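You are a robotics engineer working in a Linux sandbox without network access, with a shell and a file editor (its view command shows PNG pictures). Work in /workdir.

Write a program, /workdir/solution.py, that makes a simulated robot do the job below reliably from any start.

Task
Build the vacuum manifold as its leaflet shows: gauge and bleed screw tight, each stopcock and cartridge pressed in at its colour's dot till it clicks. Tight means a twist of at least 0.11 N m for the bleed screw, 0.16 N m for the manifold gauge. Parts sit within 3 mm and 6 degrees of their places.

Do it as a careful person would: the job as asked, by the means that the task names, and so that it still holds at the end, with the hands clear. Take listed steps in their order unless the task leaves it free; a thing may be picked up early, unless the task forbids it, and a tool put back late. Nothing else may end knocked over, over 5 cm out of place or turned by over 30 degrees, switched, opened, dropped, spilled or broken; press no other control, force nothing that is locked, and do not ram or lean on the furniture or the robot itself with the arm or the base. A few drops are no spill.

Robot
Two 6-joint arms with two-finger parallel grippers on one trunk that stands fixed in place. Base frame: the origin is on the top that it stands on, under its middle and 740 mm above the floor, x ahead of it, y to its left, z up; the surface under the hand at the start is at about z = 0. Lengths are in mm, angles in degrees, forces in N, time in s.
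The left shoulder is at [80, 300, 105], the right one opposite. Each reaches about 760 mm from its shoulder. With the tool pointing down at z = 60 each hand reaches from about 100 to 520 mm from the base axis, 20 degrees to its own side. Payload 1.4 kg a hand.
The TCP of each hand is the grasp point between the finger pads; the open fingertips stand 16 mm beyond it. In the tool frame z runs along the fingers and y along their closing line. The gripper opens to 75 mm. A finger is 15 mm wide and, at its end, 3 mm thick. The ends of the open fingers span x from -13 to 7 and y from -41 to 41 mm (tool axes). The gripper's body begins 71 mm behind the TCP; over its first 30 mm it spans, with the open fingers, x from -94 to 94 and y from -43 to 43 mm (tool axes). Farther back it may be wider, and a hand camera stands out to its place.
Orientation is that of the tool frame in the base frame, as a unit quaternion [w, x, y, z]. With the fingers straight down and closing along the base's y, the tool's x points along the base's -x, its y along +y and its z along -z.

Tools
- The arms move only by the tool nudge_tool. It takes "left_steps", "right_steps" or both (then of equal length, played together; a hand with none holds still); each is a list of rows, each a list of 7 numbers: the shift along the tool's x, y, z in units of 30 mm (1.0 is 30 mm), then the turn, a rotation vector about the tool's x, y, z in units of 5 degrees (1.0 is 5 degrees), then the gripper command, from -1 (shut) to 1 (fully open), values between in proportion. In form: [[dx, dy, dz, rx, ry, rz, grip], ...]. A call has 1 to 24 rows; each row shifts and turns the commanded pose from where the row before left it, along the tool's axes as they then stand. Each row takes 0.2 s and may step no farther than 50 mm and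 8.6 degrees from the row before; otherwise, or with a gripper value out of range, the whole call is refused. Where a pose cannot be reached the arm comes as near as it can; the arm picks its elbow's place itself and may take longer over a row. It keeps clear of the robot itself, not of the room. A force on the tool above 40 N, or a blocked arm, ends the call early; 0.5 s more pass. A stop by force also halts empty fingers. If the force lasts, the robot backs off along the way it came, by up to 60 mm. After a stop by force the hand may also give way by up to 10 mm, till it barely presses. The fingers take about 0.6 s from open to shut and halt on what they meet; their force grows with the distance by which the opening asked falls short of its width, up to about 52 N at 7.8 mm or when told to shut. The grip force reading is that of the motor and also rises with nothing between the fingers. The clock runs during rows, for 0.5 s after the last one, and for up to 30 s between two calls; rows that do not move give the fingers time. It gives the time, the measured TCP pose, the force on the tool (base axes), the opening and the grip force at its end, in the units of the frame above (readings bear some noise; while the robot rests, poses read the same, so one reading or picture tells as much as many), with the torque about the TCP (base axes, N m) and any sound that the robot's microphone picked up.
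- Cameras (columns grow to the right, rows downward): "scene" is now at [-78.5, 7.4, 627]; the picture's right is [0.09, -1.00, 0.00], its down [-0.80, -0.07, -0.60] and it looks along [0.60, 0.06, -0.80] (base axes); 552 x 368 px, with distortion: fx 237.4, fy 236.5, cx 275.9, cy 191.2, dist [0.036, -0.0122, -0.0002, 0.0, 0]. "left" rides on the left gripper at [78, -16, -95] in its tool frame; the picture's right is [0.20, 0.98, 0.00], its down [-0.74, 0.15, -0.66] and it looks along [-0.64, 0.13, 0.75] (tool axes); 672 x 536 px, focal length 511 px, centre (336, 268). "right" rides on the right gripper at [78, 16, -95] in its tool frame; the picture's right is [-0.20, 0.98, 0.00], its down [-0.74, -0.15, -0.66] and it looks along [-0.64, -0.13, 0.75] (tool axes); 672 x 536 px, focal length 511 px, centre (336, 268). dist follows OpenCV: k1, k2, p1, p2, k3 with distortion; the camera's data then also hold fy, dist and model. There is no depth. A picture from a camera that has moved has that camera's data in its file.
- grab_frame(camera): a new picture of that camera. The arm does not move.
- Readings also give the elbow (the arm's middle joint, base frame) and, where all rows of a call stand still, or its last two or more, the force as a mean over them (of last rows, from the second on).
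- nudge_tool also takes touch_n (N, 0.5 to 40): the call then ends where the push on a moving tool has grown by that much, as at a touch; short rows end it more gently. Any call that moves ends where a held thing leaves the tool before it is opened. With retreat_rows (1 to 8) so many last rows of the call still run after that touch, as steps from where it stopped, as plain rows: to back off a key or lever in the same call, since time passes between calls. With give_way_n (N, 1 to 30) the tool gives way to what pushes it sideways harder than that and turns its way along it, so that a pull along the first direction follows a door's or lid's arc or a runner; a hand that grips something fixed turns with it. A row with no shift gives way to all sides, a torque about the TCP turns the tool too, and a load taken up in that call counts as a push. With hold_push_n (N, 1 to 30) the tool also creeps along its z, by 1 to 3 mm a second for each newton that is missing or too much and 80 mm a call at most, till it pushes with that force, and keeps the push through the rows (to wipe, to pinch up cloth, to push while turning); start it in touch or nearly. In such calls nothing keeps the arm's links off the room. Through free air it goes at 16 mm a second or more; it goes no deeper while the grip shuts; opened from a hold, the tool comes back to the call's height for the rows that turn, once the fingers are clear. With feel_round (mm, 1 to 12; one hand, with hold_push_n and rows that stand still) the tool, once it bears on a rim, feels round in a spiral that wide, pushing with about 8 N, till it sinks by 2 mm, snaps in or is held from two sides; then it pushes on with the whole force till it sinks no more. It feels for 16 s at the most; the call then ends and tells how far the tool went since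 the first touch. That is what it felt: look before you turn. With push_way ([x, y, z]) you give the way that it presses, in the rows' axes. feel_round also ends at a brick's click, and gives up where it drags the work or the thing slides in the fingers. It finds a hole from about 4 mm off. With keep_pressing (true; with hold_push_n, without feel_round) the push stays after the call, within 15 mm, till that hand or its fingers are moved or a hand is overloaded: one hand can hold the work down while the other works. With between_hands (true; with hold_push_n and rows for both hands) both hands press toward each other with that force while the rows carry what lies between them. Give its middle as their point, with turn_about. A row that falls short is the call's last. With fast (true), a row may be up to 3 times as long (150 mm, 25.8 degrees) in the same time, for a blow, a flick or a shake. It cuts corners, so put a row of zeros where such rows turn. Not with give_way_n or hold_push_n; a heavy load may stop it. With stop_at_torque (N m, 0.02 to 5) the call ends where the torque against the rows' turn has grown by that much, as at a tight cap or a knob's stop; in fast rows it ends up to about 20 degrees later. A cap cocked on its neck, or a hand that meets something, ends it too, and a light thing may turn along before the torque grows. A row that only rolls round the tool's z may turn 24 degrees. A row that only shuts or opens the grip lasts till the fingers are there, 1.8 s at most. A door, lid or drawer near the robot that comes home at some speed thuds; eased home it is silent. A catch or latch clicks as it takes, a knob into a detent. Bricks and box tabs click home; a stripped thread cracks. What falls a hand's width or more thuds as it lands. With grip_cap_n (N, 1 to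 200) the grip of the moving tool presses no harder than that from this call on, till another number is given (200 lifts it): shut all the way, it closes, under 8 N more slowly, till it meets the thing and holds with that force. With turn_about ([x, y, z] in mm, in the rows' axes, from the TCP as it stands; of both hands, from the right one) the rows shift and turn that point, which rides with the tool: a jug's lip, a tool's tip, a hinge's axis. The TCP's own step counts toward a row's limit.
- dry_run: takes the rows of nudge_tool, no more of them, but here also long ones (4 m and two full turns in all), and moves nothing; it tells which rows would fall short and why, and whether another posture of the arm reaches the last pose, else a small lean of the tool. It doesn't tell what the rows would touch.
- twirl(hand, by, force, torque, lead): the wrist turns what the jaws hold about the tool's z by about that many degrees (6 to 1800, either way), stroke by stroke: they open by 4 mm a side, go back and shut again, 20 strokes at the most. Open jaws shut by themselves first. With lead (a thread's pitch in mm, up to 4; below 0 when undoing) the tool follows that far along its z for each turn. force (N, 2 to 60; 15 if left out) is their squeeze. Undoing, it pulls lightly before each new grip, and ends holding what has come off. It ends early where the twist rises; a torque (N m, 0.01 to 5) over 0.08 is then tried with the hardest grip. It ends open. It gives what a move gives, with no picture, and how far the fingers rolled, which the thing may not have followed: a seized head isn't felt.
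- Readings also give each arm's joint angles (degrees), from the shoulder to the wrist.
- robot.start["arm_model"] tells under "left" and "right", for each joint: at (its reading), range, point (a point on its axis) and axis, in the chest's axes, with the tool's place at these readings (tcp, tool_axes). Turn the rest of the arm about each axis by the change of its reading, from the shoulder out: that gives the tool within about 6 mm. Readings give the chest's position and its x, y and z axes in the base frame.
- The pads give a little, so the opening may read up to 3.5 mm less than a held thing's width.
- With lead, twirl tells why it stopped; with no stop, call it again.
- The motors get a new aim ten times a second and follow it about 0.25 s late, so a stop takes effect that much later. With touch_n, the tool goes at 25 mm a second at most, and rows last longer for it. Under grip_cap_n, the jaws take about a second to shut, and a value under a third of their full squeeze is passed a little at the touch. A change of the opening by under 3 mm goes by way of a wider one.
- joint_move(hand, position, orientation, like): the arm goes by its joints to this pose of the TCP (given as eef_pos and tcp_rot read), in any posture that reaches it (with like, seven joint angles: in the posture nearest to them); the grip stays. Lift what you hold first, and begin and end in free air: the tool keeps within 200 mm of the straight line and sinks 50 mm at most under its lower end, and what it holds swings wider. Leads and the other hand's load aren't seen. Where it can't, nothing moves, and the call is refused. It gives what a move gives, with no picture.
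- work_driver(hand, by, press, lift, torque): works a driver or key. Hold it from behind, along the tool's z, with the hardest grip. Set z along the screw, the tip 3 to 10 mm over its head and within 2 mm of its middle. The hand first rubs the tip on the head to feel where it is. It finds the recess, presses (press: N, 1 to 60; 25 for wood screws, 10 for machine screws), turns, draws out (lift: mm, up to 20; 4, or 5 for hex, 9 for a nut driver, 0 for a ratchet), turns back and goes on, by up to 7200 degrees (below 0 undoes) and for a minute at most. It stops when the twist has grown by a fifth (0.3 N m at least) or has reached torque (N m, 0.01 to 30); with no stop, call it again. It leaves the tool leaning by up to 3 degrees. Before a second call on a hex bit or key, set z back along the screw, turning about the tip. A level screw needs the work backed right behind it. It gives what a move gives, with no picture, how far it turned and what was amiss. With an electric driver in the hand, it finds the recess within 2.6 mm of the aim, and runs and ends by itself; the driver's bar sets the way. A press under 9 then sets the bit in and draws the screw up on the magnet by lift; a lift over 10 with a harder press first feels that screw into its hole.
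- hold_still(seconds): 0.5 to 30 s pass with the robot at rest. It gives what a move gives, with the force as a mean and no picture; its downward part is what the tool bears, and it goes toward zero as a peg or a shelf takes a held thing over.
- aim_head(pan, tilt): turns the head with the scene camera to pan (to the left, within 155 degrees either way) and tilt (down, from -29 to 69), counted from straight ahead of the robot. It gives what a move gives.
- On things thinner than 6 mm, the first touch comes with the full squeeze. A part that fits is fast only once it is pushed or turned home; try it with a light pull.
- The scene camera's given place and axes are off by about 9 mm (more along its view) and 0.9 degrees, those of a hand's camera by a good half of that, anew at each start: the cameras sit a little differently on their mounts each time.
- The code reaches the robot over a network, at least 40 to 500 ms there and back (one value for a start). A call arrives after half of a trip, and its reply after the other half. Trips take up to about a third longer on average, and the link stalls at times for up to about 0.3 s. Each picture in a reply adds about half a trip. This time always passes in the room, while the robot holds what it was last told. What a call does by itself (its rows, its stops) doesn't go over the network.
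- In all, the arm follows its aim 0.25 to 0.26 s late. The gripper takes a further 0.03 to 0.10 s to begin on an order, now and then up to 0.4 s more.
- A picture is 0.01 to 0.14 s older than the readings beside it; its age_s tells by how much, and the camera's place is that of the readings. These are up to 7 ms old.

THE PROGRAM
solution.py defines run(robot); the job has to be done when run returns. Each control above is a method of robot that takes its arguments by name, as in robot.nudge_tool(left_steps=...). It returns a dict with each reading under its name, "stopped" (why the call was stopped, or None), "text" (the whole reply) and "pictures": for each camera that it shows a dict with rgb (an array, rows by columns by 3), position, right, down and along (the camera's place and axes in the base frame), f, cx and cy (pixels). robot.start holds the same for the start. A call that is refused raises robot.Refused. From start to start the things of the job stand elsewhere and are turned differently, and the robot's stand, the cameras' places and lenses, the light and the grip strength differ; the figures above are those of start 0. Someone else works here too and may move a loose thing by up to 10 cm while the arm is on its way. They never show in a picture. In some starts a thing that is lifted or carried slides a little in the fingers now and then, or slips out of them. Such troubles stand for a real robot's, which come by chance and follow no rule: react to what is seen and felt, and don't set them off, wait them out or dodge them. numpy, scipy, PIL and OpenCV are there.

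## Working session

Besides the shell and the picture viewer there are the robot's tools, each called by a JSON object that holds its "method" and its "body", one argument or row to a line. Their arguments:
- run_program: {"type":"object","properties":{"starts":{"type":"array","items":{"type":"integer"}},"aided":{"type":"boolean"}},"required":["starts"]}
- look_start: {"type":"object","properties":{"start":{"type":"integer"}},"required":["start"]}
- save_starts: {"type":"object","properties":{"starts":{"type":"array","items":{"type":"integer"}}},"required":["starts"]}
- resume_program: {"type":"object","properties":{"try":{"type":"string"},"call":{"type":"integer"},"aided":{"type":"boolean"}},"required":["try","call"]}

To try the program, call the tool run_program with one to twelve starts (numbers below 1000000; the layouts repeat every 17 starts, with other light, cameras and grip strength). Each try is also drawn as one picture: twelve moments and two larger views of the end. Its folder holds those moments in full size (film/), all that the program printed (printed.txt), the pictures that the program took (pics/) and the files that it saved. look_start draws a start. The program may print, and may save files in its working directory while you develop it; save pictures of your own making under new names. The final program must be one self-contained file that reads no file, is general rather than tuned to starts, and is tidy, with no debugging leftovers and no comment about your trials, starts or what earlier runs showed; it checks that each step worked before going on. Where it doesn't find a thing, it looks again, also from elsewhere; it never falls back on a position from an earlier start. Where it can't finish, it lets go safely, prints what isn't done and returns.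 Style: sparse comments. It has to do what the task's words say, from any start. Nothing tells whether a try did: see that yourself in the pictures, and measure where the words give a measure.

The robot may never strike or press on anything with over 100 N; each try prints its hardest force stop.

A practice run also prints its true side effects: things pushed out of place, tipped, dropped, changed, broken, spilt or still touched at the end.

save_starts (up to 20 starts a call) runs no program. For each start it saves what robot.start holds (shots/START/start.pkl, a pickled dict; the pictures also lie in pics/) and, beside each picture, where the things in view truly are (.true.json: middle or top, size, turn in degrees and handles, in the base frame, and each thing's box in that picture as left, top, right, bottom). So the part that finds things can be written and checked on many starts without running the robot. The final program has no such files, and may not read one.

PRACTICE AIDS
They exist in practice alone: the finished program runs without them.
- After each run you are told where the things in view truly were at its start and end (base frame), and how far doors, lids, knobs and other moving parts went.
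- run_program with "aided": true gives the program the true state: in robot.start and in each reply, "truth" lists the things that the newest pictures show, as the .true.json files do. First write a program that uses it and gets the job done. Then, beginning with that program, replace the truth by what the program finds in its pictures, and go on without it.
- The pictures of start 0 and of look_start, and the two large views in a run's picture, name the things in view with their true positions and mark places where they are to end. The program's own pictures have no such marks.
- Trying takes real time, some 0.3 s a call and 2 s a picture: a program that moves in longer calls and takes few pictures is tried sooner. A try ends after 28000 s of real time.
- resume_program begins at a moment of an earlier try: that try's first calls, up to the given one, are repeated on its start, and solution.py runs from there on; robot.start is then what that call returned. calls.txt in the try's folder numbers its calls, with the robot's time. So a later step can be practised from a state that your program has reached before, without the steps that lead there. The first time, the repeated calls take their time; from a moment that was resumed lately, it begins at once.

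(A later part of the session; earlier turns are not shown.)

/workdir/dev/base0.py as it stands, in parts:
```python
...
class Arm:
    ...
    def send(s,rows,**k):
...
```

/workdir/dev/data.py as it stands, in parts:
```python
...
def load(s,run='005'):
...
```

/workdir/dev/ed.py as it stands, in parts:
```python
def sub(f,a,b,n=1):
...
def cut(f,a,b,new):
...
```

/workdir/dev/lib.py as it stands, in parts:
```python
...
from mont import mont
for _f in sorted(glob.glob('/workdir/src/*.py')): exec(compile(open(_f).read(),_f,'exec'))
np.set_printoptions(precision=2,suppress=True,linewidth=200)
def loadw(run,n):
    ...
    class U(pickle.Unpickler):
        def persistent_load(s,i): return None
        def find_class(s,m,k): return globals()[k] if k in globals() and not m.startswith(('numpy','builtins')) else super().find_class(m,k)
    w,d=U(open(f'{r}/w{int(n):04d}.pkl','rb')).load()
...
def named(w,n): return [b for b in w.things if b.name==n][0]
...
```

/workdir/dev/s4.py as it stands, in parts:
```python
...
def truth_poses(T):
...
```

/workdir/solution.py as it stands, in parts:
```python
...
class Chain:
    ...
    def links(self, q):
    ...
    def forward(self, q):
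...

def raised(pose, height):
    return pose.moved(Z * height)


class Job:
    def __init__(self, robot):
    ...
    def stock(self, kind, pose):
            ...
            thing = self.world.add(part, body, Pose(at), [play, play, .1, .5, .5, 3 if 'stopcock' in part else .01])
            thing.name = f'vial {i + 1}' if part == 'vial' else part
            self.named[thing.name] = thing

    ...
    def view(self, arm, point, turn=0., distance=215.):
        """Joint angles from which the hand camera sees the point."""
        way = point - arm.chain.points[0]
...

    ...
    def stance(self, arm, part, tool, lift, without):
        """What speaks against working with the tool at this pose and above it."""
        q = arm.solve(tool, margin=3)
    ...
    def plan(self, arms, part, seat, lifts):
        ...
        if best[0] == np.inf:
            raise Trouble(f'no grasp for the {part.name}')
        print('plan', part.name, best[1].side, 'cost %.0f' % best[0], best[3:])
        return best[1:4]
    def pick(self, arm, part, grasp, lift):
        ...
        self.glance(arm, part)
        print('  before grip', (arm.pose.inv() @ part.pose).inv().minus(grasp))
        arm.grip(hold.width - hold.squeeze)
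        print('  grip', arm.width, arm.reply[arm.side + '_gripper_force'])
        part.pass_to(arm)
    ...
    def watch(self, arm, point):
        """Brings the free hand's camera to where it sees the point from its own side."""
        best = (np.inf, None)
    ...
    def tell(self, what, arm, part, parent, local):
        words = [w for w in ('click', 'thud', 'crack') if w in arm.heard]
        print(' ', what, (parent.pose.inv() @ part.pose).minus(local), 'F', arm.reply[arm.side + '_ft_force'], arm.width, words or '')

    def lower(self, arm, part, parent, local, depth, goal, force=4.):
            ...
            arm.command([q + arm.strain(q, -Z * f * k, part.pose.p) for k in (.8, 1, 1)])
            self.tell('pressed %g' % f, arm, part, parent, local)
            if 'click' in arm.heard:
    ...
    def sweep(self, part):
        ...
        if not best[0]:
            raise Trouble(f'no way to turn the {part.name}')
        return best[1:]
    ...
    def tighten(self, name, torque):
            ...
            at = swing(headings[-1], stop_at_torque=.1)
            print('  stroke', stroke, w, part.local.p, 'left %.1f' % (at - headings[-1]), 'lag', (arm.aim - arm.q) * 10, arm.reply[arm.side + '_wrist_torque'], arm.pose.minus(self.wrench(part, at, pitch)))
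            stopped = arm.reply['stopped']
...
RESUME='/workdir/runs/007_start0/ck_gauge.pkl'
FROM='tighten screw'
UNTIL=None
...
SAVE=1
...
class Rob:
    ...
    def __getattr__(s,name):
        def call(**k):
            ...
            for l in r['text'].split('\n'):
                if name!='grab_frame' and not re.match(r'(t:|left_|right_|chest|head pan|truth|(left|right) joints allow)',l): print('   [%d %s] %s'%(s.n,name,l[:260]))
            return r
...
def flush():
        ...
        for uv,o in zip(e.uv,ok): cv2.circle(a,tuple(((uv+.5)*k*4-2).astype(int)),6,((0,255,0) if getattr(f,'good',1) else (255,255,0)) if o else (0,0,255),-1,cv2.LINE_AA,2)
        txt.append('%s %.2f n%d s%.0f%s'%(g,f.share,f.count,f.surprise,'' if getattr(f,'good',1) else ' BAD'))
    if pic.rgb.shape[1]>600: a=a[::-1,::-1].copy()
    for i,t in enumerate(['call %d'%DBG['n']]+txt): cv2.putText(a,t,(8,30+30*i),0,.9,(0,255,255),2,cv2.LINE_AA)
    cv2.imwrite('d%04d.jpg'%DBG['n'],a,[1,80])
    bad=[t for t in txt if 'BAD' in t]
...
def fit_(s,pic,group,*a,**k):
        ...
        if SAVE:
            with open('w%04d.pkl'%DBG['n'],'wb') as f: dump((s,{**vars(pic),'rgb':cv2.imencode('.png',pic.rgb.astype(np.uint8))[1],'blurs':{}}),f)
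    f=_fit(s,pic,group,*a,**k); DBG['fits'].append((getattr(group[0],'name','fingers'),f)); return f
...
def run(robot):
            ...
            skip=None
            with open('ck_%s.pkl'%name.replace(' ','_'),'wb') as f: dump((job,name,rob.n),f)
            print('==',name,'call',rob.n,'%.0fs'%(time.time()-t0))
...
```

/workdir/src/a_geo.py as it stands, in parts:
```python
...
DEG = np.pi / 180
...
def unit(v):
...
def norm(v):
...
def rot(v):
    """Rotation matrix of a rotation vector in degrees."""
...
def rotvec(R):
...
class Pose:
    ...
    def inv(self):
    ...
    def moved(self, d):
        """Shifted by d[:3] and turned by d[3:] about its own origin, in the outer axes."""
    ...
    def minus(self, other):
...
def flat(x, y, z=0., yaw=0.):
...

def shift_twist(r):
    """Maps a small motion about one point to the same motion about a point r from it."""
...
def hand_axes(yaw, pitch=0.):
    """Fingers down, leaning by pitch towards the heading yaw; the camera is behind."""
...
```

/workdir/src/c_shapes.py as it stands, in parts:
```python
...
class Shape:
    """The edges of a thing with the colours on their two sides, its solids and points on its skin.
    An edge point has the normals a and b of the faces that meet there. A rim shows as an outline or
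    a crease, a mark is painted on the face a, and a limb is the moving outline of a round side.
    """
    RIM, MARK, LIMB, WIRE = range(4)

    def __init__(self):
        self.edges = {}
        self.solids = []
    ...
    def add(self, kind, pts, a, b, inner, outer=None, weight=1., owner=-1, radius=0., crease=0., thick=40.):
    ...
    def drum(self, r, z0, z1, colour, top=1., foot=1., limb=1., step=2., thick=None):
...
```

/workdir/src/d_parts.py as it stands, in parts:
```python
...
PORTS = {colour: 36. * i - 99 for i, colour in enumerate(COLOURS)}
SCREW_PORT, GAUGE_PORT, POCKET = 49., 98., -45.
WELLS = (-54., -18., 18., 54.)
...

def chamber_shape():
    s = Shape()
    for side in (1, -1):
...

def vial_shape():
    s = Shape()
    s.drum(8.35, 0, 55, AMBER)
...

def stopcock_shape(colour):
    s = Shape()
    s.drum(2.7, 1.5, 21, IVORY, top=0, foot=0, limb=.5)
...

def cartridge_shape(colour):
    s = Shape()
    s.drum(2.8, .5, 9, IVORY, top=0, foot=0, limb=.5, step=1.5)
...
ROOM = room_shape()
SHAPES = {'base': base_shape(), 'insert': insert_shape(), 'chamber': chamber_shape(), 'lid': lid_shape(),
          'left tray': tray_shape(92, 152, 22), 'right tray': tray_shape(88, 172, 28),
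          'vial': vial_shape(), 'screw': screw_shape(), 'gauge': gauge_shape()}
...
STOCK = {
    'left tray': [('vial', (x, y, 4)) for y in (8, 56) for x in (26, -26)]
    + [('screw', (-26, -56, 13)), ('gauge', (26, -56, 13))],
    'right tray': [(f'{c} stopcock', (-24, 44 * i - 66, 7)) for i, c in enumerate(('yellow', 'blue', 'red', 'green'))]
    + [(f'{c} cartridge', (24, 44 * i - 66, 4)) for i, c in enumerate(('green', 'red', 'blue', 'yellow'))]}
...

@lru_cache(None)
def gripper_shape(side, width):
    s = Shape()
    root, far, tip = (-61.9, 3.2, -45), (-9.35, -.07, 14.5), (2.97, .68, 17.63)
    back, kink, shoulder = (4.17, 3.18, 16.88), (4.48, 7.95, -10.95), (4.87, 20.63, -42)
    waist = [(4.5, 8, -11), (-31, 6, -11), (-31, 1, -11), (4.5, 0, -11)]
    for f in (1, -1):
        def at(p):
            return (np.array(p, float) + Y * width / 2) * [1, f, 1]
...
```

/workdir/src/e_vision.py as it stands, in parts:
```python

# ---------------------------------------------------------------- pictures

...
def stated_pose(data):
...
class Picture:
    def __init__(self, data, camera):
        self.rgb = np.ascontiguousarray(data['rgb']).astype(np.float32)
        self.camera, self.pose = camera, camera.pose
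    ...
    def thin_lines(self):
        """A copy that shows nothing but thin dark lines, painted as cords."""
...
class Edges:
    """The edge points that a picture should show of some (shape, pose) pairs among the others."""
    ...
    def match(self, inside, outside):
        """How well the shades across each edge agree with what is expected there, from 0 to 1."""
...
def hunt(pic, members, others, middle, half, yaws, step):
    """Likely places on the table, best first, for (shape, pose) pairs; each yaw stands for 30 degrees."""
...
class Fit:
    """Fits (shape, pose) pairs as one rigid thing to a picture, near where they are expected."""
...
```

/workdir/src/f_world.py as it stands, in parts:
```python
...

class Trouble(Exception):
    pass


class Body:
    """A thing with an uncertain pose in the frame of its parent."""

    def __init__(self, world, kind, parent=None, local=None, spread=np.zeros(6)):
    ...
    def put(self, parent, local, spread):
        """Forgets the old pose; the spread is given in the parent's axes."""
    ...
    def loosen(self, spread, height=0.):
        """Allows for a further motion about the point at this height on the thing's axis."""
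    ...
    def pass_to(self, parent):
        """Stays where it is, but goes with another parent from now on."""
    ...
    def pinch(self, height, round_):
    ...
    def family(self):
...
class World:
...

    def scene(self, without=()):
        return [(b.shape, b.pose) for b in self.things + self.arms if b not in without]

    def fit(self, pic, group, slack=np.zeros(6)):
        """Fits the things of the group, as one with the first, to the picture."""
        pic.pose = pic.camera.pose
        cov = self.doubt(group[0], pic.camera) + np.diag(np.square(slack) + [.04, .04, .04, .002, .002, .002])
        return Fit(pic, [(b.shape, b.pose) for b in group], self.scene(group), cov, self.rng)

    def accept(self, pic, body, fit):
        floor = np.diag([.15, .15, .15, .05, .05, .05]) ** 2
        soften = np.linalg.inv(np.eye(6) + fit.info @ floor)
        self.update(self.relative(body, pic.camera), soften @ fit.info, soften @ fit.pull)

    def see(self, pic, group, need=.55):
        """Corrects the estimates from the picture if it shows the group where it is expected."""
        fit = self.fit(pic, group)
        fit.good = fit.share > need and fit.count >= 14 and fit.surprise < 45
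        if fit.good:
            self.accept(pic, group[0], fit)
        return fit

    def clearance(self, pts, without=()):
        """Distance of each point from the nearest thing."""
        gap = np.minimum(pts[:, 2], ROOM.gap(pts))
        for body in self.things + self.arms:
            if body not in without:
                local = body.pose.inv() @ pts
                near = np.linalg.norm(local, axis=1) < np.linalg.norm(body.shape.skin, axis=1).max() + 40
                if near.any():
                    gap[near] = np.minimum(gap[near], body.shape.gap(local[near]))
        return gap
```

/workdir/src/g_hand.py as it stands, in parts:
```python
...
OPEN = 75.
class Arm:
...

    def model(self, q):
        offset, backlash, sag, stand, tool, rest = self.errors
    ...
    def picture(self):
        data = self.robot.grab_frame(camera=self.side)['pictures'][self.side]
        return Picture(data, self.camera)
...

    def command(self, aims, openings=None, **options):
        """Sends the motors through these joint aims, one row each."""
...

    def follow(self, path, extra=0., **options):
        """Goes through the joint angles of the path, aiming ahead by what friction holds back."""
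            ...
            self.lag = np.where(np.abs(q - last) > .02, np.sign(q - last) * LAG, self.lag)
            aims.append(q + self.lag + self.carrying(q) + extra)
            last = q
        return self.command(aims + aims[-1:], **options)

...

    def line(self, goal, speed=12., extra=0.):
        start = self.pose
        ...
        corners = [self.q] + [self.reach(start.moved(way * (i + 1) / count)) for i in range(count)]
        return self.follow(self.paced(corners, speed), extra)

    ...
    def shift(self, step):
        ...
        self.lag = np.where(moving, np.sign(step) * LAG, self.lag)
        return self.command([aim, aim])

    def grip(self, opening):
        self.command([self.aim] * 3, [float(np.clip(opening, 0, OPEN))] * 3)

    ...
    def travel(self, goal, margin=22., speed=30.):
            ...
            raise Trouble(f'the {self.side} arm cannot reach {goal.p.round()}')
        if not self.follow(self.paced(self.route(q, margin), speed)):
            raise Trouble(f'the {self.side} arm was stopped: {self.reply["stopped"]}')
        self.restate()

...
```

View /workdir/v/a.png

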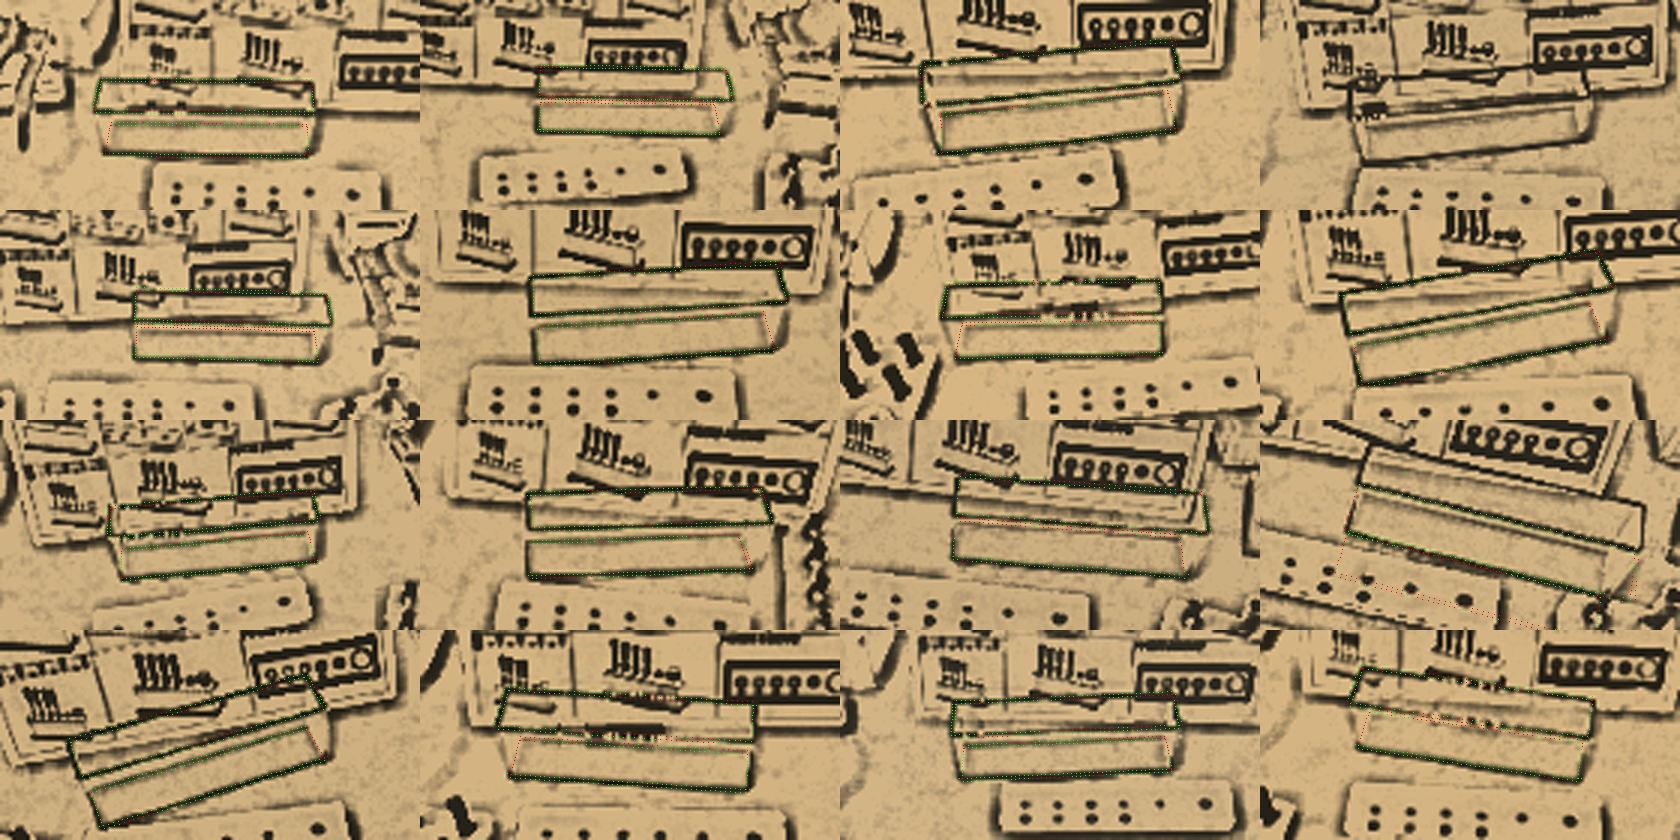

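```bash
cd /workdir; python - <<'E'
import sys; sys.path.insert(0,'dev')
from ed import *
sub('e_vision.py','''    def __init__(self, data, camera):
        self.rgb =''','''    def __init__(self, data, camera, grain=1.):
        self.grain = grain
        self.rgb =''')
sub('f_world.py','''class Trouble(Exception):
    pass
''','''class Trouble(Exception):
    pass


class Dropped(Trouble):
    pass
''')
cut('f_world.py','    def scene(self','    def clearance','''    def scene(self, without=()):
        pairs = [(b.shape, b.pose) for b in self.things + self.arms if b not in without]
        return pairs + [pair for arm in self.arms for pair in arm.limbs()]

    def fit(self, pic, group, slack=np.zeros(6)):
        """Fits the things of the group, as one with the first, to the picture."""
        pic.pose = pic.camera.pose
        floor = np.array([.2, .2, .2, .045, .045, .045]) * pic.grain
        cov = self.doubt(group[0], pic.camera) + np.diag(np.square(slack) + floor ** 2)
        return Fit(pic, [(b.shape, b.pose) for b in group], self.scene(group), cov, self.rng)

    def accept(self, pic, body, fit):
        floor = np.diag([.15, .15, .15, .05, .05, .05]) ** 2 * pic.grain ** 2
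        soften = np.linalg.inv(np.eye(6) + fit.info @ floor)
        self.update(self.relative(body, pic.camera), soften @ fit.info, soften @ fit.pull)

    def see(self, pic, group):
        """Corrects the estimates from the picture if it shows the group where it is expected."""
        fit = self.fit(pic, group)
        fit.good = fit.share > group[0].shape.need and fit.count >= 14 and fit.surprise < 45
        if fit.good:
            self.accept(pic, group[0], fit)
        return fit

    def seek(self, pic, body, middle, half, need=0.):
        """Looks for a thing anywhere in a box on the table; true if it was found."""
        group = body.family()
        members, others = [(b.shape, body.pose.inv() @ b.pose) for b in group], self.scene(group)
        pic.pose = pic.camera.pose
        step, yaws = 9., body.pose.yaw + np.arange(-75, 76, 30)
        if body.kind == 'chamber':
            pic, step = pic.thin_lines(), 4.5
        places = hunt(pic, members, others, middle, half, yaws, step)
        free = (at for at in places if self.clearance(raised(at, 8) @ body.shape.skin, group + self.arms, False).min() > -6)
        cov = np.diag([6, 6, 4, .6, .6, 4.]) ** 2
        fits = [Fit(pic, [(shape, at @ pose) for shape, pose in members], others, cov, self.rng)
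                for at in itertools.islice(free, 8)]
        best = max(fits, key=lambda fit: fit.share * min(fit.count, 60), default=None)
        if best is None or best.share < max(need, body.shape.need) or best.count < 40:
            return False
        body.put(None, best.origin, [60, 60, .05, .05, .05, 20])
        self.accept(pic, body, best)
        return True

''')
sub('f_world.py','''    def clearance(self, pts, without=()):
        """Distance of each point from the nearest thing."""
        gap = np.minimum(pts[:, 2], ROOM.gap(pts))''','''    def clearance(self, pts, without=(), room=True):
        """Distance of each point from the nearest thing."""
        gap = np.minimum(pts[:, 2], ROOM.gap(pts) if room else np.inf)''')
sub('a_geo.py','''def shift_twist''','''def raised(pose, height):
    return pose.moved(Z * height)


def shift_twist''')
sub('c_shapes.py','''    def __init__(self):
        self.edges = {}''','''    def __init__(self, need=.6):
        self.need = need
        self.edges = {}''')
sub('c_shapes.py','''a mark is painted on the face a, and a limb is the moving outline of a round side.
''','''a mark is painted on the face a, and a limb is the moving outline of a round side.
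    The thing counts as seen where a picture shows the share need of its edges.
''')
sub('d_parts.py','''def vial_shape():
    s = Shape()''','''def vial_shape():
    s = Shape(.72)''')
sub('d_parts.py','''def chamber_shape():
    s = Shape()''','''def chamber_shape():
    s = Shape(.52)''')
sub('d_parts.py','''def stopcock_shape(colour):
    s = Shape()''','''def stopcock_shape(colour):
    s = Shape(.5)''')
sub('d_parts.py','''def cartridge_shape(colour):
    s = Shape()''','''def cartridge_shape(colour):
    s = Shape(.5)''')
open('src/d_parts.py','a').write('''

@lru_cache(None)
def limb_shape(length):
    s = Shape()
    s.drum(34, -25, length + 25, (150, 150, 150))
    return s
''')
sub('g_hand.py','''    def model(self, q):''','''    def limbs(self):
        frames = self.chain.links(self.q + self.errors[0])
        joints = [f @ p for f, p in zip(frames, self.chain.points)]
        for a, b in ((joints[1], joints[2]), (joints[2], joints[3]), (joints[3], frames[-1] @ (self.chain.tool @ (-170 * Z)))):
            across = unit(np.cross(b - a, [.01, 1, .01]))
            yield limb_shape(round(norm(b - a), -1)), Pose(a, np.array([across, np.cross(unit(b - a), across), unit(b - a)]).T)

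    def model(self, q):''')
cut('g_hand.py','    def command(self','    def follow','''    def send(self, rows, **options):
        """Plays rows of shift (mm), turn (degrees) and opening; false if a stop that was asked for ended them."""
        rows = [[float(v) for v in (*shift / 30, *turn / 5, 2 * opening / OPEN - 1)] for shift, turn, opening in rows]
        self.heard = ''
        for i in range(0, len(rows), 24):
            self.note(self.robot.nudge_tool(**{self.side + '_steps': rows[i:i + 24]}, **options))
            self.heard += ' '.join(line for line in self.reply['text'].splitlines() if line.startswith('heard'))
            stopped = self.reply['stopped']
            if stopped:
                self.aim, self.lag = self.q.copy(), np.zeros(6)
            if self.held and self.width < self.opening + 1:
                raise Dropped(f'the {self.held.name} slipped out of the {self.side} hand')
            if stopped and options:
                return False
            if stopped:
                raise Trouble(f'the {self.side} arm was stopped: {stopped}')
        return True

    def command(self, aims):
        """Sends the motors through these joint aims."""
        rows, pose = [], self.chain.forward(self.aim)
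        for q in np.clip(aims, *(self.chain.range + [.2, -.2]).T):
            step = pose.inv() @ self.chain.forward(q)
            count = int(max(norm(step.p) / 45, norm(rotvec(step.R)) / 8)) + 1
            for part in [self.chain.forward(self.aim + (q - self.aim) * (i + 1) / count) for i in range(count)]:
                step, pose = pose.inv() @ part, part
                rows.append((step.p, rotvec(step.R), self.opening))
            self.aim = q
        self.send(rows)

    def roll(self, angle, step=22., before=None, after=None, **options):
        """Turns the last joint alone to this angle, with an opening set before and after."""
        turn, still = angle - self.aim[5], np.zeros(3)
        count = int(abs(turn) / step) + 1
        first = self.opening if before is None else before
        self.opening = first if after is None else after
        self.aim = np.r_[self.aim[:5], angle]
        return self.send([(still, still, first)] * 2 * (before is not None) + [(still, Z * turn / count, first)] * count
                         + [(still, still, first), (still, still, self.opening)] * (after is not None), **options)

''')
sub('g_hand.py',"    def follow(self, path, extra=0., **options):","    def follow(self, path):")
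sub('g_hand.py',"aims.append(q + self.lag + self.carrying(q) + extra)","aims.append(q + self.lag + self.carrying(q))")
sub('g_hand.py',"return self.command(aims + aims[-1:], **options)","self.command(aims + aims[-1:])")
sub('g_hand.py',"def line(self, goal, speed=12., extra=0.):","def line(self, goal, speed=12.):")
sub('g_hand.py',"return self.follow(self.paced(corners, speed), extra)","self.follow(self.paced(corners, speed))")
sub('g_hand.py',"        return self.command([aim, aim])","        self.command([aim, aim])")
sub('g_hand.py',"        self.command([self.aim] * 3, [float(np.clip(opening, 0, OPEN))] * 3)","""        self.opening = float(np.clip(opening, 0, OPEN))
        self.command([self.aim] * 3)

    def rise(self, height):
        \"\"\"Goes straight up by this much, or as far as it can.\"\"\"
        for goal in (raised(self.pose, height * share) for share in (1, .7, .4)):
            if self.solve(goal, self.q, 1.) is not None:
                return self.line(goal, 10)""")
sub('g_hand.py',"""        if not self.follow(self.paced(self.route(q, margin), speed)):
            raise Trouble(f'the {self.side} arm was stopped: {self.reply["stopped"]}')
""","""        self.follow(self.paced(self.route(q, margin), speed))
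""")
open('src/g_hand.py','a').write('''

class Head:
    """The scene camera."""

    def __init__(self, robot, world):
        self.robot, self.mount = robot, Body(world, 'head')
        self.camera = Body(world, 'camera', self.mount, Pose(), [5, 5, 8, .6, .6, .6])

    def picture(self):
        data = self.robot.grab_frame(camera='scene')['pictures']['scene']
        self.mount.local = stated_pose(data)
        return Picture(data, self.camera, 9.)
''')
E
cat > src/j_job.py <<'E'


# ---------------------------------------------------------------- the job

Hold = namedtuple('Hold', 'width height spare squeeze weight lift round pitches')
HOLDS = {'insert': Hold(32, 17.5, 18, 8, .5, 25, False, (0, 8, 16)),
         'vial': Hold(16.7, 41, 14, 4.5, 0, 28, True, (0, 8, 16, 24)),
         'chamber': Hold(58, 65, 17, 58, 3, 18, False, (20, 25, 30, 35, 40)),
         'lid': Hold(58, 18, 17, 58, 2.5, 25, False, (0, 8, 16, 24, 32)),
         'screw': Hold(22, 21.5, 16, 22, 0, 22, True, (0, 10, 20, 30, 36)),
         'gauge': Hold(42, 33, 16, 42, .5, 22, True, (0, 10, 20, 30, 36)),
         'stopcock': Hold(13, 39, 14, 13, 0, 32, True, (0, 10, 20, 28, 35, 42)),
         'cartridge': Hold(15.2, 50, 16, 15.2, 0, 34, True, (10, 20, 28, 35, 42))}
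PAD = np.array([-3., 0, 8])
MAJOR = ('insert', 'base', 'lid', 'right tray', 'left tray', 'chamber')

# A part goes depth mm into its parent; a threaded one then ends at the height tight.
Step = namedtuple('Step', 'part parent seat depth snaps tight', defaults=(False, None))
LEAFLET = [Step('insert', 'base', flat(POCKET, 0, 11), 7),
           *(Step(f'vial {i + 1}', 'insert', flat(-x, 0, 0), 18) for i, x in enumerate(WELLS)),
           Step('chamber', 'base', flat(0, 0, 11), 7),
           Step('lid', 'chamber', flat(0, 0, 67), 7),
           Step('screw', 'lid', flat(SCREW_PORT, 0, 13.3), 3.7, tight=7.5),
           Step('gauge', 'lid', flat(GAUGE_PORT, 0, 12.3), 4.7, tight=8),
           *(Step(f'{colour} stopcock', 'lid', flat(x, 0, -4), 21, True) for colour, x in PORTS.items()),
           *(Step(f'{colour} cartridge', f'{colour} stopcock', flat(0, 0, 38.2), 8.4, True) for colour in PORTS)]


def sort_of(body):
    return body.kind.split()[-1]


def grasps(sort, pitch):
    """Poses of the tool in the frame of the part, each with its heading and what speaks against it."""
    hold = HOLDS[sort]
    if sort == 'stopcock':
        ways = [(side + off, hold.height + 6.5 * (abs(off) > 8), 0, 5 * (abs(off) > 8) + abs(off) / 6)
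                for side in (90, 270) for off in (0, 8, -8, 20, -20, 35, -35, 50, -50)]
    elif hold.round:
        ways = [(heading, hold.height, 0, 0) for heading in range(0, 360, 15)]
    else:
        ways = [(heading, hold.height, along, along / 4) for heading in (0, 180) for along in (0, 25, 45)]
    for heading, height, along, cost in ways:
        R = hand_axes(heading, pitch)
        yield Pose([-along * np.cos(heading * DEG), 0, height] - R @ PAD, R), heading, cost + pitch / 3


class Job:
    def __init__(self, robot):
        self.robot, self.world = robot, World()
        self.left, self.right = (Arm(robot, self.world, side) for side in ('left', 'right'))
        self.head = Head(robot, self.world)
        self.named = {}

    def other(self, arm):
        return self.right if arm is self.left else self.left

    # ------------------------------------------------------------ looking

    def stock(self, kind):
        body = self.named[kind] = self.world.add(kind, None, flat(0, 0, 0, -90), np.zeros(6))
        for i, (part, at) in enumerate(STOCK.get(kind, ())):
            play = .6 if part == 'vial' else .3
            thing = self.world.add(part, body, Pose(at), [play, play, .1, .5, .5, 2 if 'stopcock' in part else .01])
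            thing.name = f'vial {i + 1}' if part == 'vial' else part
            self.named[thing.name] = thing
        return body

    def survey(self):
        """Finds the large things with the scene camera, then learns the errors of both arms on them."""
        pic = self.head.picture()
        for kind in MAJOR:
            body = self.stock(kind)
            y = {'left tray': 230, 'right tray': -230}.get(kind, 0)
            for pan in (0, 12, -12, None):
                if self.world.seek(pic, body, (335, y), (245, 210)):
                    break
                if pan is None:
                    raise Trouble(f'the {kind} is nowhere to be seen')
                self.robot.aim_head(pan=pan + y / 12, tilt=48)
                pic = self.head.picture()
        for arm in self.world.arms:
            self.world.see(arm.picture(), [arm])
        for arm in (self.right, self.left):
            tray = arm.side + ' tray'
            for kind, turn in ((tray, 0), ('lid', 20), ('base', -25), ('insert', 30), (tray, -50)):
                q = self.view(arm, self.named[kind].pose.p + Z * 20, turn * arm.sign)
                if q is not None:
                    arm.travel(q, 35)
                    self.glance(arm)
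            self.park(arm)

    def check_table(self):
        """Finds again whatever has been moved on the table."""
        pic = self.head.picture()
        for body in self.world.things:
            if body.parent is None and body.kind in MAJOR:
                fit = self.world.fit(pic.thin_lines() if body.kind == 'chamber' else pic, body.family())
                was = body.pose
                if fit.edges.n > 40 and fit.share < body.shape.need:
                    if self.world.seek(pic, body, was.p, (130, 130), fit.share + .15):
                        print(f'the {body.name} has been moved by {norm(body.pose.p - was.p):.0f} mm')

    def glance(self, arm, *focus):
        """Takes a picture and corrects all that it shows; gives the things that were seen."""
        pic, world = arm.picture(), self.world
        groups = []
        for body in world.things:
            covered = body.kind == 'insert' and self.named['chamber'].parent is self.named['base']
            if body.kind in MAJOR and body is not arm.held and not covered:
                group = [body]
                for member in group:
                    group += [b for b in world.things if b.parent is member and b.kind not in MAJOR and b not in focus]
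                count = Edges(pic, [(b.shape, b.pose) for b in group], world.scene(group)).n
                if count > (12 if body in focus else 50):
                    groups.append((count, group))
        groups = [group for _, group in sorted(groups, key=lambda g: -g[0])]
        groups += [[body] for body in focus if all(body is not group[0] for group in groups)]
        return [group[0] for group in groups if world.see(pic, group).good]

    def view(self, arm, point, turn=0., distance=215.):
        """Joint angles from which the hand camera sees the point."""
        way = point - arm.chain.points[0]
        heading = np.arctan2(way[1], way[0]) / DEG + turn
        for pitch, back, swing in itertools.product((5, 15, 25, -8), (0, 25, 50), (0, -25, 25)):
            R = hand_axes(heading + swing, pitch)
            goal = Pose(point - R @ (arm.camera.local.p + unit([-.5, .1 * arm.sign, .86]) * (distance + back)), R)
            q = arm.solve(goal)
            if q is not None and arm.gaps([q])[0] > 35:
                return q

    def watch(self, arm, point):
        """Brings the free hand's camera to where it sees the point from its own side."""
        best = (np.inf, None)
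        for heading, pitch, distance in itertools.product((15, 30, 45, 60, 80), (0, 15, 30, 45), (230, 280)):
            R = hand_axes(-heading * arm.sign, pitch)
            goal = Pose(point - R @ (arm.camera.local.p + unit([-.52, .1 * arm.sign, .85]) * distance), R)
            cost = heading + distance / 3
            q = arm.solve(goal) if cost < best[0] else None
            if q is not None and arm.gaps([q])[0] > 30:
                best = cost, q
        if best[1] is not None:
            arm.travel(best[1])
        return best[1] is not None

    def park(self, arm):
        if arm.pose.p[1] * arm.sign < 270 or arm.pose.p[2] < 150:
            arm.travel(Pose([300, 300 * arm.sign, 175], hand_axes(0, 12)))

    # ------------------------------------------------------------ taking and placing

    def stance(self, arm, part, tool, lift):
        """What speaks against working with the tool at this pose and above it."""
        q = arm.solve(tool, margin=3)
        high = None if q is None else arm.solve(raised(tool, lift), q, 2.5)
        if high is None:
            return np.inf
        hold = HOLDS[sort_of(part)]
        skin = gripper_shape(arm.side, round(min(hold.width + hold.spare, OPEN))).skin
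        own = min(arm.own_gap(q, skin), arm.own_gap(high, skin))
        skin = np.vstack([raised(tool, h) @ skin[skin[:, 2] < (20 if h else 0)] for h in (0, 12, 30)])
        gap = min(own / 2, self.world.clearance(skin, [*self.world.arms, part]).min())
        return (np.inf if gap < 1 else 60 / min(gap, 14)) + abs(q[5]) / 20 + abs(q[4] - 90) / 10

    def plan(self, part, seat, depth):
        """The arm, its grasp and the part's turn in its seat, for which all is within reach and clear."""
        sort, best = sort_of(part), (np.inf,)
        hold = HOLDS[sort]
        free = hold.round and sort != 'stopcock'
        for arm, pitch in itertools.product(self.world.arms, hold.pitches):
            if pitch / 3 + 8 > best[0] or norm(part.pose.p - arm.chain.points[0]) > 620:
                continue
            tools, headings, costs = zip(*grasps(sort, pitch))
            picks = costs + np.array([self.stance(arm, part, part.pose @ tool, hold.lift + 12) for tool in tools])
            puts = np.array([self.stance(arm, part, seat @ tool, depth + 22) if (picks.min() if free else cost) < best[0] else np.inf
                             for tool, cost in zip(tools, picks)])
            i, j = (picks.argmin(), puts.argmin()) if free else ((picks + puts).argmin(),) * 2
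            if picks[i] + puts[j] < best[0]:
                best = picks[i] + puts[j], arm, tools[i], headings[j] - headings[i], pitch, headings[i]
        if best[0] == np.inf:
            raise Trouble(f'no grasp for the {part.name}')
        note('plan', best[1].side, 'cost %.0f' % best[0], best[3:])
        return best[1:4]

    def pick(self, arm, part, grasp):
        hold = HOLDS[sort_of(part)]
        self.park(self.other(arm))
        arm.opening = min(hold.width + hold.spare, OPEN)
        arm.travel(raised(part.pose @ grasp, hold.lift + 10))
        if part not in self.glance(arm, part):
            raise Trouble(f'the {part.name} is not where it was')
        arm.line(raised(part.pose @ grasp, 18))
        arm.settle(raised(part.pose @ grasp, 18), PAD, 1.2, 2)
        if not {part, part.parent} & {*self.glance(arm, part)}:
            raise Trouble(f'the {part.name} is not where it was')
        arm.line(part.pose @ grasp, 8)
        arm.settle(part.pose @ grasp, PAD, 1.)
        note('before grip', (arm.pose.inv() @ part.pose).inv().minus(grasp))
        arm.grip(hold.width - hold.squeeze)
        if not max(arm.opening + 1, hold.width - 4) < arm.width < hold.width + 5:
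            arm.grip(hold.width + hold.spare)
            raise Trouble(f'the fingers missed the {part.name}')
        part.pass_to(arm)
        part.loosen([.4, 1.5, .3, 2, 1, .01 if hold.round else 2], hold.height)
        part.pinch(hold.height, hold.round)
        arm.held, arm.weight = part, hold.weight
        arm.line(raised(arm.pose, hold.lift), 8)
        self.check_hold(arm)
        note('in hand', part.local.inv().minus(grasp), arm.width)

    def check_hold(self, arm):
        """Measures the held part anew; it may have slid between the pads. Gives the things seen."""
        part = arm.held
        height = (part.local.inv() @ PAD)[2]
        for slide in (.25, 4., 12.):
            part.loosen([slide, .05, slide, .05, slide, .05], height)
            seen = self.glance(arm, part)
            if part in seen:
                return seen
        raise Trouble(f'the {part.name} cannot be made out in the hand')

    def carry(self, arm, parent, seat, depth, second_look):
        part, other = arm.held, self.other(arm)
        arm.travel(self.above(arm, parent, seat, depth + 20))
        if not {parent, parent.parent} & {*self.check_hold(arm)}:
            raise Trouble(f'the {parent.name} is not where it was')
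        arm.line(self.above(arm, parent, seat, depth + 5))
        if second_look:
            point = part.pose @ [0, 0, 10] if HOLDS[sort_of(part)].round else parent.pose.p * [1, 1, 0] + [0, 70 * other.sign, 45]
            if self.watch(other, point):
                self.glance(other, part)
        self.check_hold(arm)
        arm.settle(self.above(arm, parent, seat, depth + 3), part.local.p, .5)
        note('hover', (parent.pose.inv() @ part.pose).minus(seat))

    @staticmethod
    def above(arm, parent, seat, height):
        """The tool's pose with the held part this far above its seat."""
        return raised(parent.pose @ seat, height) @ arm.held.local.inv()

    @staticmethod
    def height(part, parent, seat):
        ends = np.outer([1, -1], X) * part.shape.skin[:, 0].max() * (not HOLDS[sort_of(part)].round)
        return ((parent.pose.inv() @ part.pose) @ ends)[:, 2].max() - seat.p[2]

    def lower(self, arm, parent, seat, step):
        part, depth = arm.held, step.depth

        def height():
            return self.height(part, parent, seat)

        def push(forces, twists=itertools.repeat(0.)):
            q = arm.reach(self.above(arm, parent, seat, np.clip(height() - .5, 0, depth)))
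            arm.command([q + arm.carrying(q) + arm.strain(q, np.array(f), part.pose.p, Z * t) for f, t in zip(forces, twists)])

        def tell(what):
            note(what, (parent.pose.inv() @ part.pose).minus(seat), arm.reply[arm.side + '_ft_force'], arm.heard)
        arm.line(self.above(arm, parent, seat, max(depth - 4.5, -1)), 3)
        tell('down')
        angles = np.arange(14) * np.pi / 4
        for size in (1.5, 2.5, 3.5, 4.5, None):
            if height() < depth - min(2.6, .5 * depth):
                break
            if size is None:
                raise Trouble(f'the {part.name} does not go in')
            push([(size * np.cos(a), size * np.sin(a), -3.5) for a in angles[:12]] + [-3.5 * Z] * 2,
                 .04 * size * np.sin(1.5 * angles) * (angles < 9) * (part.kind in MAJOR))
            tell('stir %g' % size)
        heard = arm.heard
        if height() > 3:
            arm.line(self.above(arm, parent, seat, 0), 4)
            heard += arm.heard
        for force in (13, 19, 26) if step.snaps else (4,):
            if 'snap' not in heard:
                push([-Z * force * share for share in (.4, .7, .9, 1, 1)])
                heard += arm.heard
                tell('pressed %g' % force)
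        if step.snaps and 'snap' not in heard or not step.snaps and height() > 2.6:
            raise Trouble(f'the {part.name} does not go home')

    def release(self, arm, parent, seat):
        part = arm.held
        hold = HOLDS[sort_of(part)]
        arm.command([(arm.aim + arm.q) / 2, arm.q])
        arm.held, arm.weight, arm.lag = None, 0., np.zeros(6)
        arm.grip(hold.width + hold.spare)
        part.put(parent, seat, [.6, .6, 2, 1, 1, 3 if sort_of(part) == 'stopcock' else .3])
        arm.rise(30)

    def verify(self, arm, part, seat):
        seen = part in self.glance(arm, part)
        note('left at', part.local.minus(seat), seen)
        if not seen or abs(self.height(part, part.parent, seat)) > 2.6:
            raise Trouble(f'the {part.name} does not sit in its place')

    def install(self, step, attempt):
        part, parent = self.named[step.part], self.named[step.parent]
        arm = part.parent
        if arm not in self.world.arms:
            arm, grasp, self.turn = self.plan(part, parent.pose @ step.seat, step.depth)
            self.pick(arm, part, grasp)
        seat = step.seat @ flat(0, 0, 0, self.turn)
        self.carry(arm, parent, seat, step.depth, attempt > 0 or part.kind in ('chamber', 'lid'))
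        self.lower(arm, parent, seat, step)
        self.release(arm, parent, seat)
        self.verify(arm, part, seat)

    # ------------------------------------------------------------ turning

    def wrench(self, arm, part, roll):
        """The tool upright round the knob, with the last joint at about this angle."""
        way = part.pose.p - arm.chain.points[0]
        axis = part.parent.pose @ [*part.local.p[:2], 21 if part.kind == 'screw' else 35]
        return Pose(axis + Z * 16, hand_axes(np.arctan2(way[1], way[0]) / DEG - roll))

    def tighten(self, step):
        part, hold = self.named[step.part], HOLDS[step.part]
        costs = [sum(self.stance(arm, part, self.wrench(arm, part, roll), 5) for roll in (-100, -50, 0, 50, 100))
                 + norm(part.pose.p - arm.chain.points[0]) / 4 for arm in self.world.arms]
        if min(costs) == np.inf:
            raise Trouble(f'no way to turn the {part.name}')
        arm, wide = self.world.arms[np.argmin(costs)], hold.width + 12
        self.park(self.other(arm))
        arm.opening = wide + 6
        tool = self.wrench(arm, part, 0)
        hover = raised(tool, 32) @ Pose(R=rot([0, 12, 0]))
        arm.travel(hover)
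        if part not in self.glance(arm, part):
            raise Trouble(f'the {part.name} is not where it was')
        arm.line(self.wrench(arm, part, 0), 6)
        self.glance(arm, part)
        arm.settle(self.wrench(arm, part, 0), 8 * Z, .6)
        for stroke in range(16):
            arm.roll(-110, before=wide, after=hold.width - 3)
            gripped = arm.width, arm.reply[arm.side + '_gripper_force']
            free = arm.roll(110, stop_at_torque=.12)
            note('stroke', gripped, arm.q[5], arm.reply[arm.side + '_wrist_torque'], arm.pose.minus(self.wrench(arm, part, arm.q[5])))
            if not free:
                break
        arm.roll(0, before=wide)
        arm.settle(self.wrench(arm, part, 0), 8 * Z, .8, 2)
        arm.grip(0)
        for _ in range(4):
            free = arm.roll(arm.aim[5] + 16, .8, stop_at_torque=.33)
            note('twist', arm.q[5], arm.aim[5], arm.reply[arm.side + '_wrist_torque'], arm.heard)
            if not free:
                break
        for _ in range(3):
            was = arm.q[5]
            arm.roll(was + 3.4, 1.2)
            note('hold', arm.q[5] - was, arm.reply[arm.side + '_wrist_torque'], arm.heard)
        arm.roll(arm.q[5])
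        arm.grip(wide + 6)
        part.put(part.parent, Pose([*step.seat.p[:2], step.tight]), [.4, .4, 2.5, .5, .5, .01])
        arm.line(hover)
        self.verify(arm, part, Pose([*step.seat.p[:2], step.tight]))

    # ------------------------------------------------------------ the whole

    def recover(self):
        for arm in self.world.arms:
            if arm.gaps([arm.q])[0] < 25:
                arm.rise(35)
            if not arm.held:
                self.park(arm)

    def do(self, step):
        placed = False
        for attempt in range(4):
            try:
                self.check_table()
                if not placed:
                    self.install(step, attempt)
                    placed = True
                if step.tight:
                    self.tighten(step)
                return
            except Dropped:
                raise
            except Trouble as trouble:
                print(f'{trouble}; trying again')
                self.recover()
        raise Trouble(f'the {step.part} could not be fitted')
E
cat > dev/harness.py <<'E'
import pickle, time, sys, io, traceback, re
np.set_printoptions(precision=1,suppress=True,linewidth=200)
NOTES=open('notes.txt','w')
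_print=print
def note(*a):
    _print('  [%d]'%DBG['rob'].n,*['%.1f'%v if isinstance(v,float) else v for v in a],file=NOTES,flush=True)
def print(*a):
    note(*a); _print('[%d]'%DBG['rob'].n,*a)
class Rob:
    def __init__(s,robot): s.r=robot; s.start=robot.start; s.Refused=robot.Refused; s.n=0; s.log=[]; s.truth={}
    def __getattr__(s,name):
        def call(**k):
            try: r=getattr(s.r,name)(**k)
            except s.Refused as e:
                note('REFUSED',name,str(e)[:200]); raise
            s.n+=1
            for t in r.get('truth') or []: s.truth[t['name']]=t
            s.log.append((s.n,name,k,{a:b for a,b in r.items() if a not in('pictures',)}))
            for l in r['text'].split('\n'):
                if name!='grab_frame' and not re.match(r'(t:|left_|right_|chest|head pan|truth|(left|right) joints allow)',l): note('<%s> %s'%(name,l[:260]))
            return r
        return call
class Pk(pickle.Pickler):
    def persistent_id(s,o): return 'robot' if isinstance(o,Rob) else None
def unpickle(f,rob):
    class U(pickle.Unpickler):
        def persistent_load(s,i): return rob
        def find_class(s,m,n): return globals()[n] if n in globals() and not m.startswith(('numpy','builtins')) else super().find_class(m,n)
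    return U(f).load()
def dump(o,f):
    import types
    m=sys.modules.setdefault(Job.__module__,types.ModuleType(Job.__module__))
    for k,v in list(globals().items()):
        if isinstance(v,type): setattr(m,k,v)
    Pk(f).dump(o)
DBG=dict(pic=None,fits=[],n=0,rob=None)
def flush():
    pic=DBG['pic']
    if pic is None: return
    k=2; a=cv2.resize(pic.rgb.astype(np.uint8)[:,:,::-1],None,fx=k,fy=k,interpolation=cv2.INTER_CUBIC)
    txt=[]
    for g,f in DBG['fits']:
        e=f.edges; ok=getattr(f,'seen',None)
        if ok is None or len(ok)!=e.n: ok=np.zeros(e.n,bool)
        for uv,o in zip(e.uv,ok): cv2.circle(a,tuple(((uv+.5)*k*4-2).astype(int)),6 if pic.grain==1 else 3,((0,255,0) if getattr(f,'good',1) else (255,255,0)) if o else (0,0,255),-1,cv2.LINE_AA,2)
        txt.append('%s %.2f n%d s%.0f%s'%(g,f.share,f.count,f.surprise,'' if getattr(f,'good',1) else ' BAD'))
        FITS.append((DBG['n'],pic.grain,g,f.share,f.count,e.n,f.surprise,getattr(f,'good',None)))
    if pic.rgb.shape[1]>600: a=a[::-1,::-1].copy()
    for i,t in enumerate(['call %d'%DBG['n']]+txt): cv2.putText(a,t,(8,30+30*i),0,.9,(0,255,255),2,cv2.LINE_AA)
    cv2.imwrite('d%04d.jpg'%DBG['n'],a,[1,70])
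    bad=[t for t in txt if 'BAD' in t]
    if bad: note('pic',DBG['n'],'; '.join(bad))
    DBG['pic']=None
_fit=World.fit
def fit_(s,pic,group,*a,**k):
    if DBG['pic'] is None or DBG['n']!=DBG['rob'].n:
        flush(); DBG.update(pic=pic,fits=[],n=DBG['rob'].n)
        if SAVE:
            with open('w%04d.pkl'%DBG['n'],'wb') as f: dump((s,{**vars(pic),'rgb':cv2.imencode('.jpg',pic.rgb.astype(np.uint8),[1,97,cv2.IMWRITE_JPEG_SAMPLING_FACTOR,cv2.IMWRITE_JPEG_SAMPLING_FACTOR_444])[1],'blurs':{}}),f)
    f=_fit(s,pic,group,*a,**k); DBG['fits'].append((getattr(group[0],'name','fingers'),f)); return f
World.fit=fit_
_glance=Job.glance
def glance_(s,*a,**k):
    r=_glance(s,*a,**k); flush(); return r
Job.glance=glance_
_note=Arm.note
def note_(s,reply):
    _note(s,reply)
    if hasattr(s,'aim'): AIMS.append((DBG['rob'].n,s.side,s.aim.copy(),s.q.copy(),np.r_[reply[s.side+'_ft_force'],reply[s.side+'_wrist_torque']],s.held and s.held.name,s.pose.p,s.pose.R,s.held and s.held.pose.p,s.held and s.held.pose.R))
Arm.note=note_; AIMS=[]; FITS=[]
def checkpoint(job,name):
    with open('ck_%s.pkl'%name.replace(' ','_'),'wb') as f: dump((job,name,DBG['rob'].n),f)
    _print('==',name,'call',DBG['rob'].n,'%.0fs'%(time.time()-T0),'cpu %.0f'%time.process_time(),file=NOTES,flush=True)
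T0=time.time()
def run(robot):
    rob=DBG['rob']=Rob(robot); skip=None; job=None
    try:
        if RESUME:
            job,skip,rob.n=unpickle(open(RESUME,'rb'),rob); skip=FROM or skip
        else:
            job=Job(rob); job.survey()
        for step in LEAFLET:
            if skip and step.part!=skip: continue
            skip=None
            checkpoint(job,step.part)
            if step.part==UNTIL: break
            job.do(step)
        else:
            for arm in job.world.arms: job.park(arm)
            print('all done')
    except Exception as e:
        note(traceback.format_exc()[-900:]); print('ENDED',repr(e))
        if job:
            for side in('scene','left','right'): rob.grab_frame(camera=side)
            checkpoint(job,'end')
    flush(); pickle.dump((rob.log,AIMS,FITS),open('log.pkl','wb'))
E
cat > dev/build.py <<'E'
import sys,glob,os
o=dict(RESUME=None,FROM=None,UNTIL=None,SAVE=1,X=None)
o.update(a.split('=') for a in sys.argv[1:])
s=''.join(open(f).read() for f in sorted(glob.glob('/workdir/src/*.py')))
if o['RESUME']:
    r,c=o['RESUME'].split(':'); o['RESUME']=glob.glob(f'/workdir/runs/{r}/ck_{c}.pkl')[0]
    for l in open(os.path.dirname(o['RESUME'])+'/notes.txt'):
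        if l.startswith('== '+c.replace('_',' ')): print(l)
s+='\n\n'+''.join(f'{k}={(int(v) if str(v).isdigit() else v)!r}\n' for k,v in o.items() if k!='X')+open('/workdir/dev/harness.py').read()
if o['X']: s+='\n'+open('/workdir/dev/'+o['X']).read()
open('/workdir/solution.py','w').write(s); compile(s,'s','exec')
E
cat >> dev/lib.py <<'E'
def note(*a): print('   ',*a)
E
cat > dev/s6.py <<'E'
import sys; sys.path.insert(0,'/workdir/dev')
from s4 import *
import lib
class Stop(Exception): pass
class Fake:
    Refused=KeyError
    def __init__(s,st): s.start=st
    def grab_frame(s,camera):
        if camera!='scene': raise Stop
        return s.start
    def aim_head(s,**k): print('  LOOK AGAIN'); raise Stop
def surveyed(s):
    st=pickle.load(open(f'shots/{s}/start.pkl','rb')); job=Job(Fake(st))
    try: job.survey()
    except Stop: pass
    return job
if __name__=='__main__':
  for s in eval(sys.argv[1]):
    t=time.time(); job=surveyed(s); t=time.time()-t
    P=truth_poses(json.load(open(f'shots/{s}/pics/000_scene.true.json'))['things'])
    pic=job.head.picture()
    print(s,'%.0fs'%t,' '.join('%s%s %.2f'%(k[:3],job.named[k].pose.minus(p)[[0,1,5]].round().astype(int),job.world.fit(pic.thin_lines() if k=='chamber' else pic,job.named[k].family()).share) for k,p in P.items() if k in job.named),flush=True)
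E
(OMP_NUM_THREADS=1 python dev/s6.py "range(0,17,2)" > v/o1.txt 2>&1 & OMP_NUM_THREADS=1 python dev/s6.py "range(1,17,2)" > v/o2.txt 2>&1; wait); cat v/o1.txt v/o2.txt; df -h /workdir | tail -1
```

```text
0 56s bas[ 0 10  0] 0.96 ins[ 2 10  0] 0.96 cha[-2 11  0] 0.75 lid[ 0 11  0] 0.77 lef[ 0 10  0] 0.98 rig[ 0 13  0] 0.80
2 55s bas[ 8 -3 -1] 0.95 ins[ 9  0 -1] 0.99 cha[ 8 -2  0] 0.80 lid[10 -3 -1] 0.93 lef[11 -3  0] 0.99 rig[8 0 0] 0.85
4 49s bas[ -2 -14   0] 0.93 ins[  0 -13  -1] 0.93 cha[ -1 -17  -1] 0.79 lid[  0 -15   0] 0.70 lef[  1 -15  -1] 0.99 rig[ -3 -14   0] 0.88
6 46s bas[3 6 1] 0.77 ins[4 6 0] 1.00 cha[ 3 10  1] 0.70 lid[5 8 0] 0.80 lef[2 7 1] 0.97 rig[ 4 10  1] 0.85
8 42s bas[5 4 0] 0.95 ins[7 5 0] 0.99 cha[ 5  4 -1] 0.78 lid[6 5 0] 0.76 lef[7 5 0] 0.98 rig[5 5 0] 0.84
10 52s bas[ -2 -11  -1] 0.94 ins[  0 -10  -1] 0.99 cha[ -1 -13  -1] 0.65 lid[  0 -12  -1] 0.90 lef[  1 -11   0] 0.98 rig[ -2 -10   0] 0.86
12 49s bas[-5 13  0] 0.95 ins[-3 14  0] 0.99 cha[-4 15  0] 0.88 lid[-4 15  1] 0.95 lef[-4 15  0] 0.97 rig[-4 16  0] 0.89
14 49s bas[-2 -2 -1] 0.95 ins[-1  0  0] 0.98 cha[-1 -5  0] 0.75 lid[ 0 -3 -1] 0.80 lef[ 3 -2 -1] 0.99 rig[-6  0 -1] 0.88
16 43s bas[-8  6  0] 0.98 ins[-6  8  0] 0.99 cha[-8  8  0] 0.85 lid[-7  7  0] 0.95 lef[-6  8  1] 0.98 rig[-5  7  1] 0.87
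1 56s bas[9 7 1] 0.89 ins[11  6  1] 0.95 cha[12  8  0] 0.64 lid[10  9  1] 0.77 lef[7 7 0] 0.99 rig[10  9  0] 0.86
3 53s bas[-17   1  -1] 0.93 ins[-15   4   0] 0.99 cha[-18   2   0] 0.68 lid[-16   2   0] 0.86 lef[-14   2   0] 0.99 rig[-18   4  -1] 0.89
5 50s bas[ -6 -21  -1] 0.94 ins[ -4 -18  -1] 0.99 cha[ -3 -23  -1] 0.85 lid[ -4 -20  -1] 0.89 lef[ -1 -19  -1] 0.97 rig[ -8 -19  -1] 0.88
7 42s bas[-2 -4  0] 0.95 ins[ 0 -4  0] 1.00 cha[ 1 -5  0] 0.87 lid[ 0 -3  0] 0.90 lef[ 0 -4  0] 0.97 rig[ 0 -2  0] 0.87
9 41s bas[-15  -3  -1] 0.82 ins[-11  -2   1] 0.88 cha[-13  -2   1] 0.81 lid[-13  -2   0] 0.89 lef[-12  -1  -1] 0.97 rig[-15  -1   0] 0.87
11 50s bas[ 1 -5  0] 0.86 ins[ 3 -5  0] 0.95 cha[ 2 -5  0] 0.81 lid[ 3 -4  0] 0.93 lef[ 2 -4  0] 0.98 rig[ 4 -4  0] 0.88
13 48s bas[12  6  0] 0.90 ins[14  6  1] 1.00 cha[15 10  0] 0.72 lid[15  9  0] 0.92 lef[12  9  1] 0.98 rig[16  8  1] 0.83
15 50s bas[-1  5  0] 0.83 ins[2 6 0] 0.80 cha[ 2  7 -1] 0.67 lid[1 6 0] 0.84 lef[0 7 0] 0.97 rig[1 7 1] 0.82
/dev/vda        252G  2.0G   80G   3% /
```

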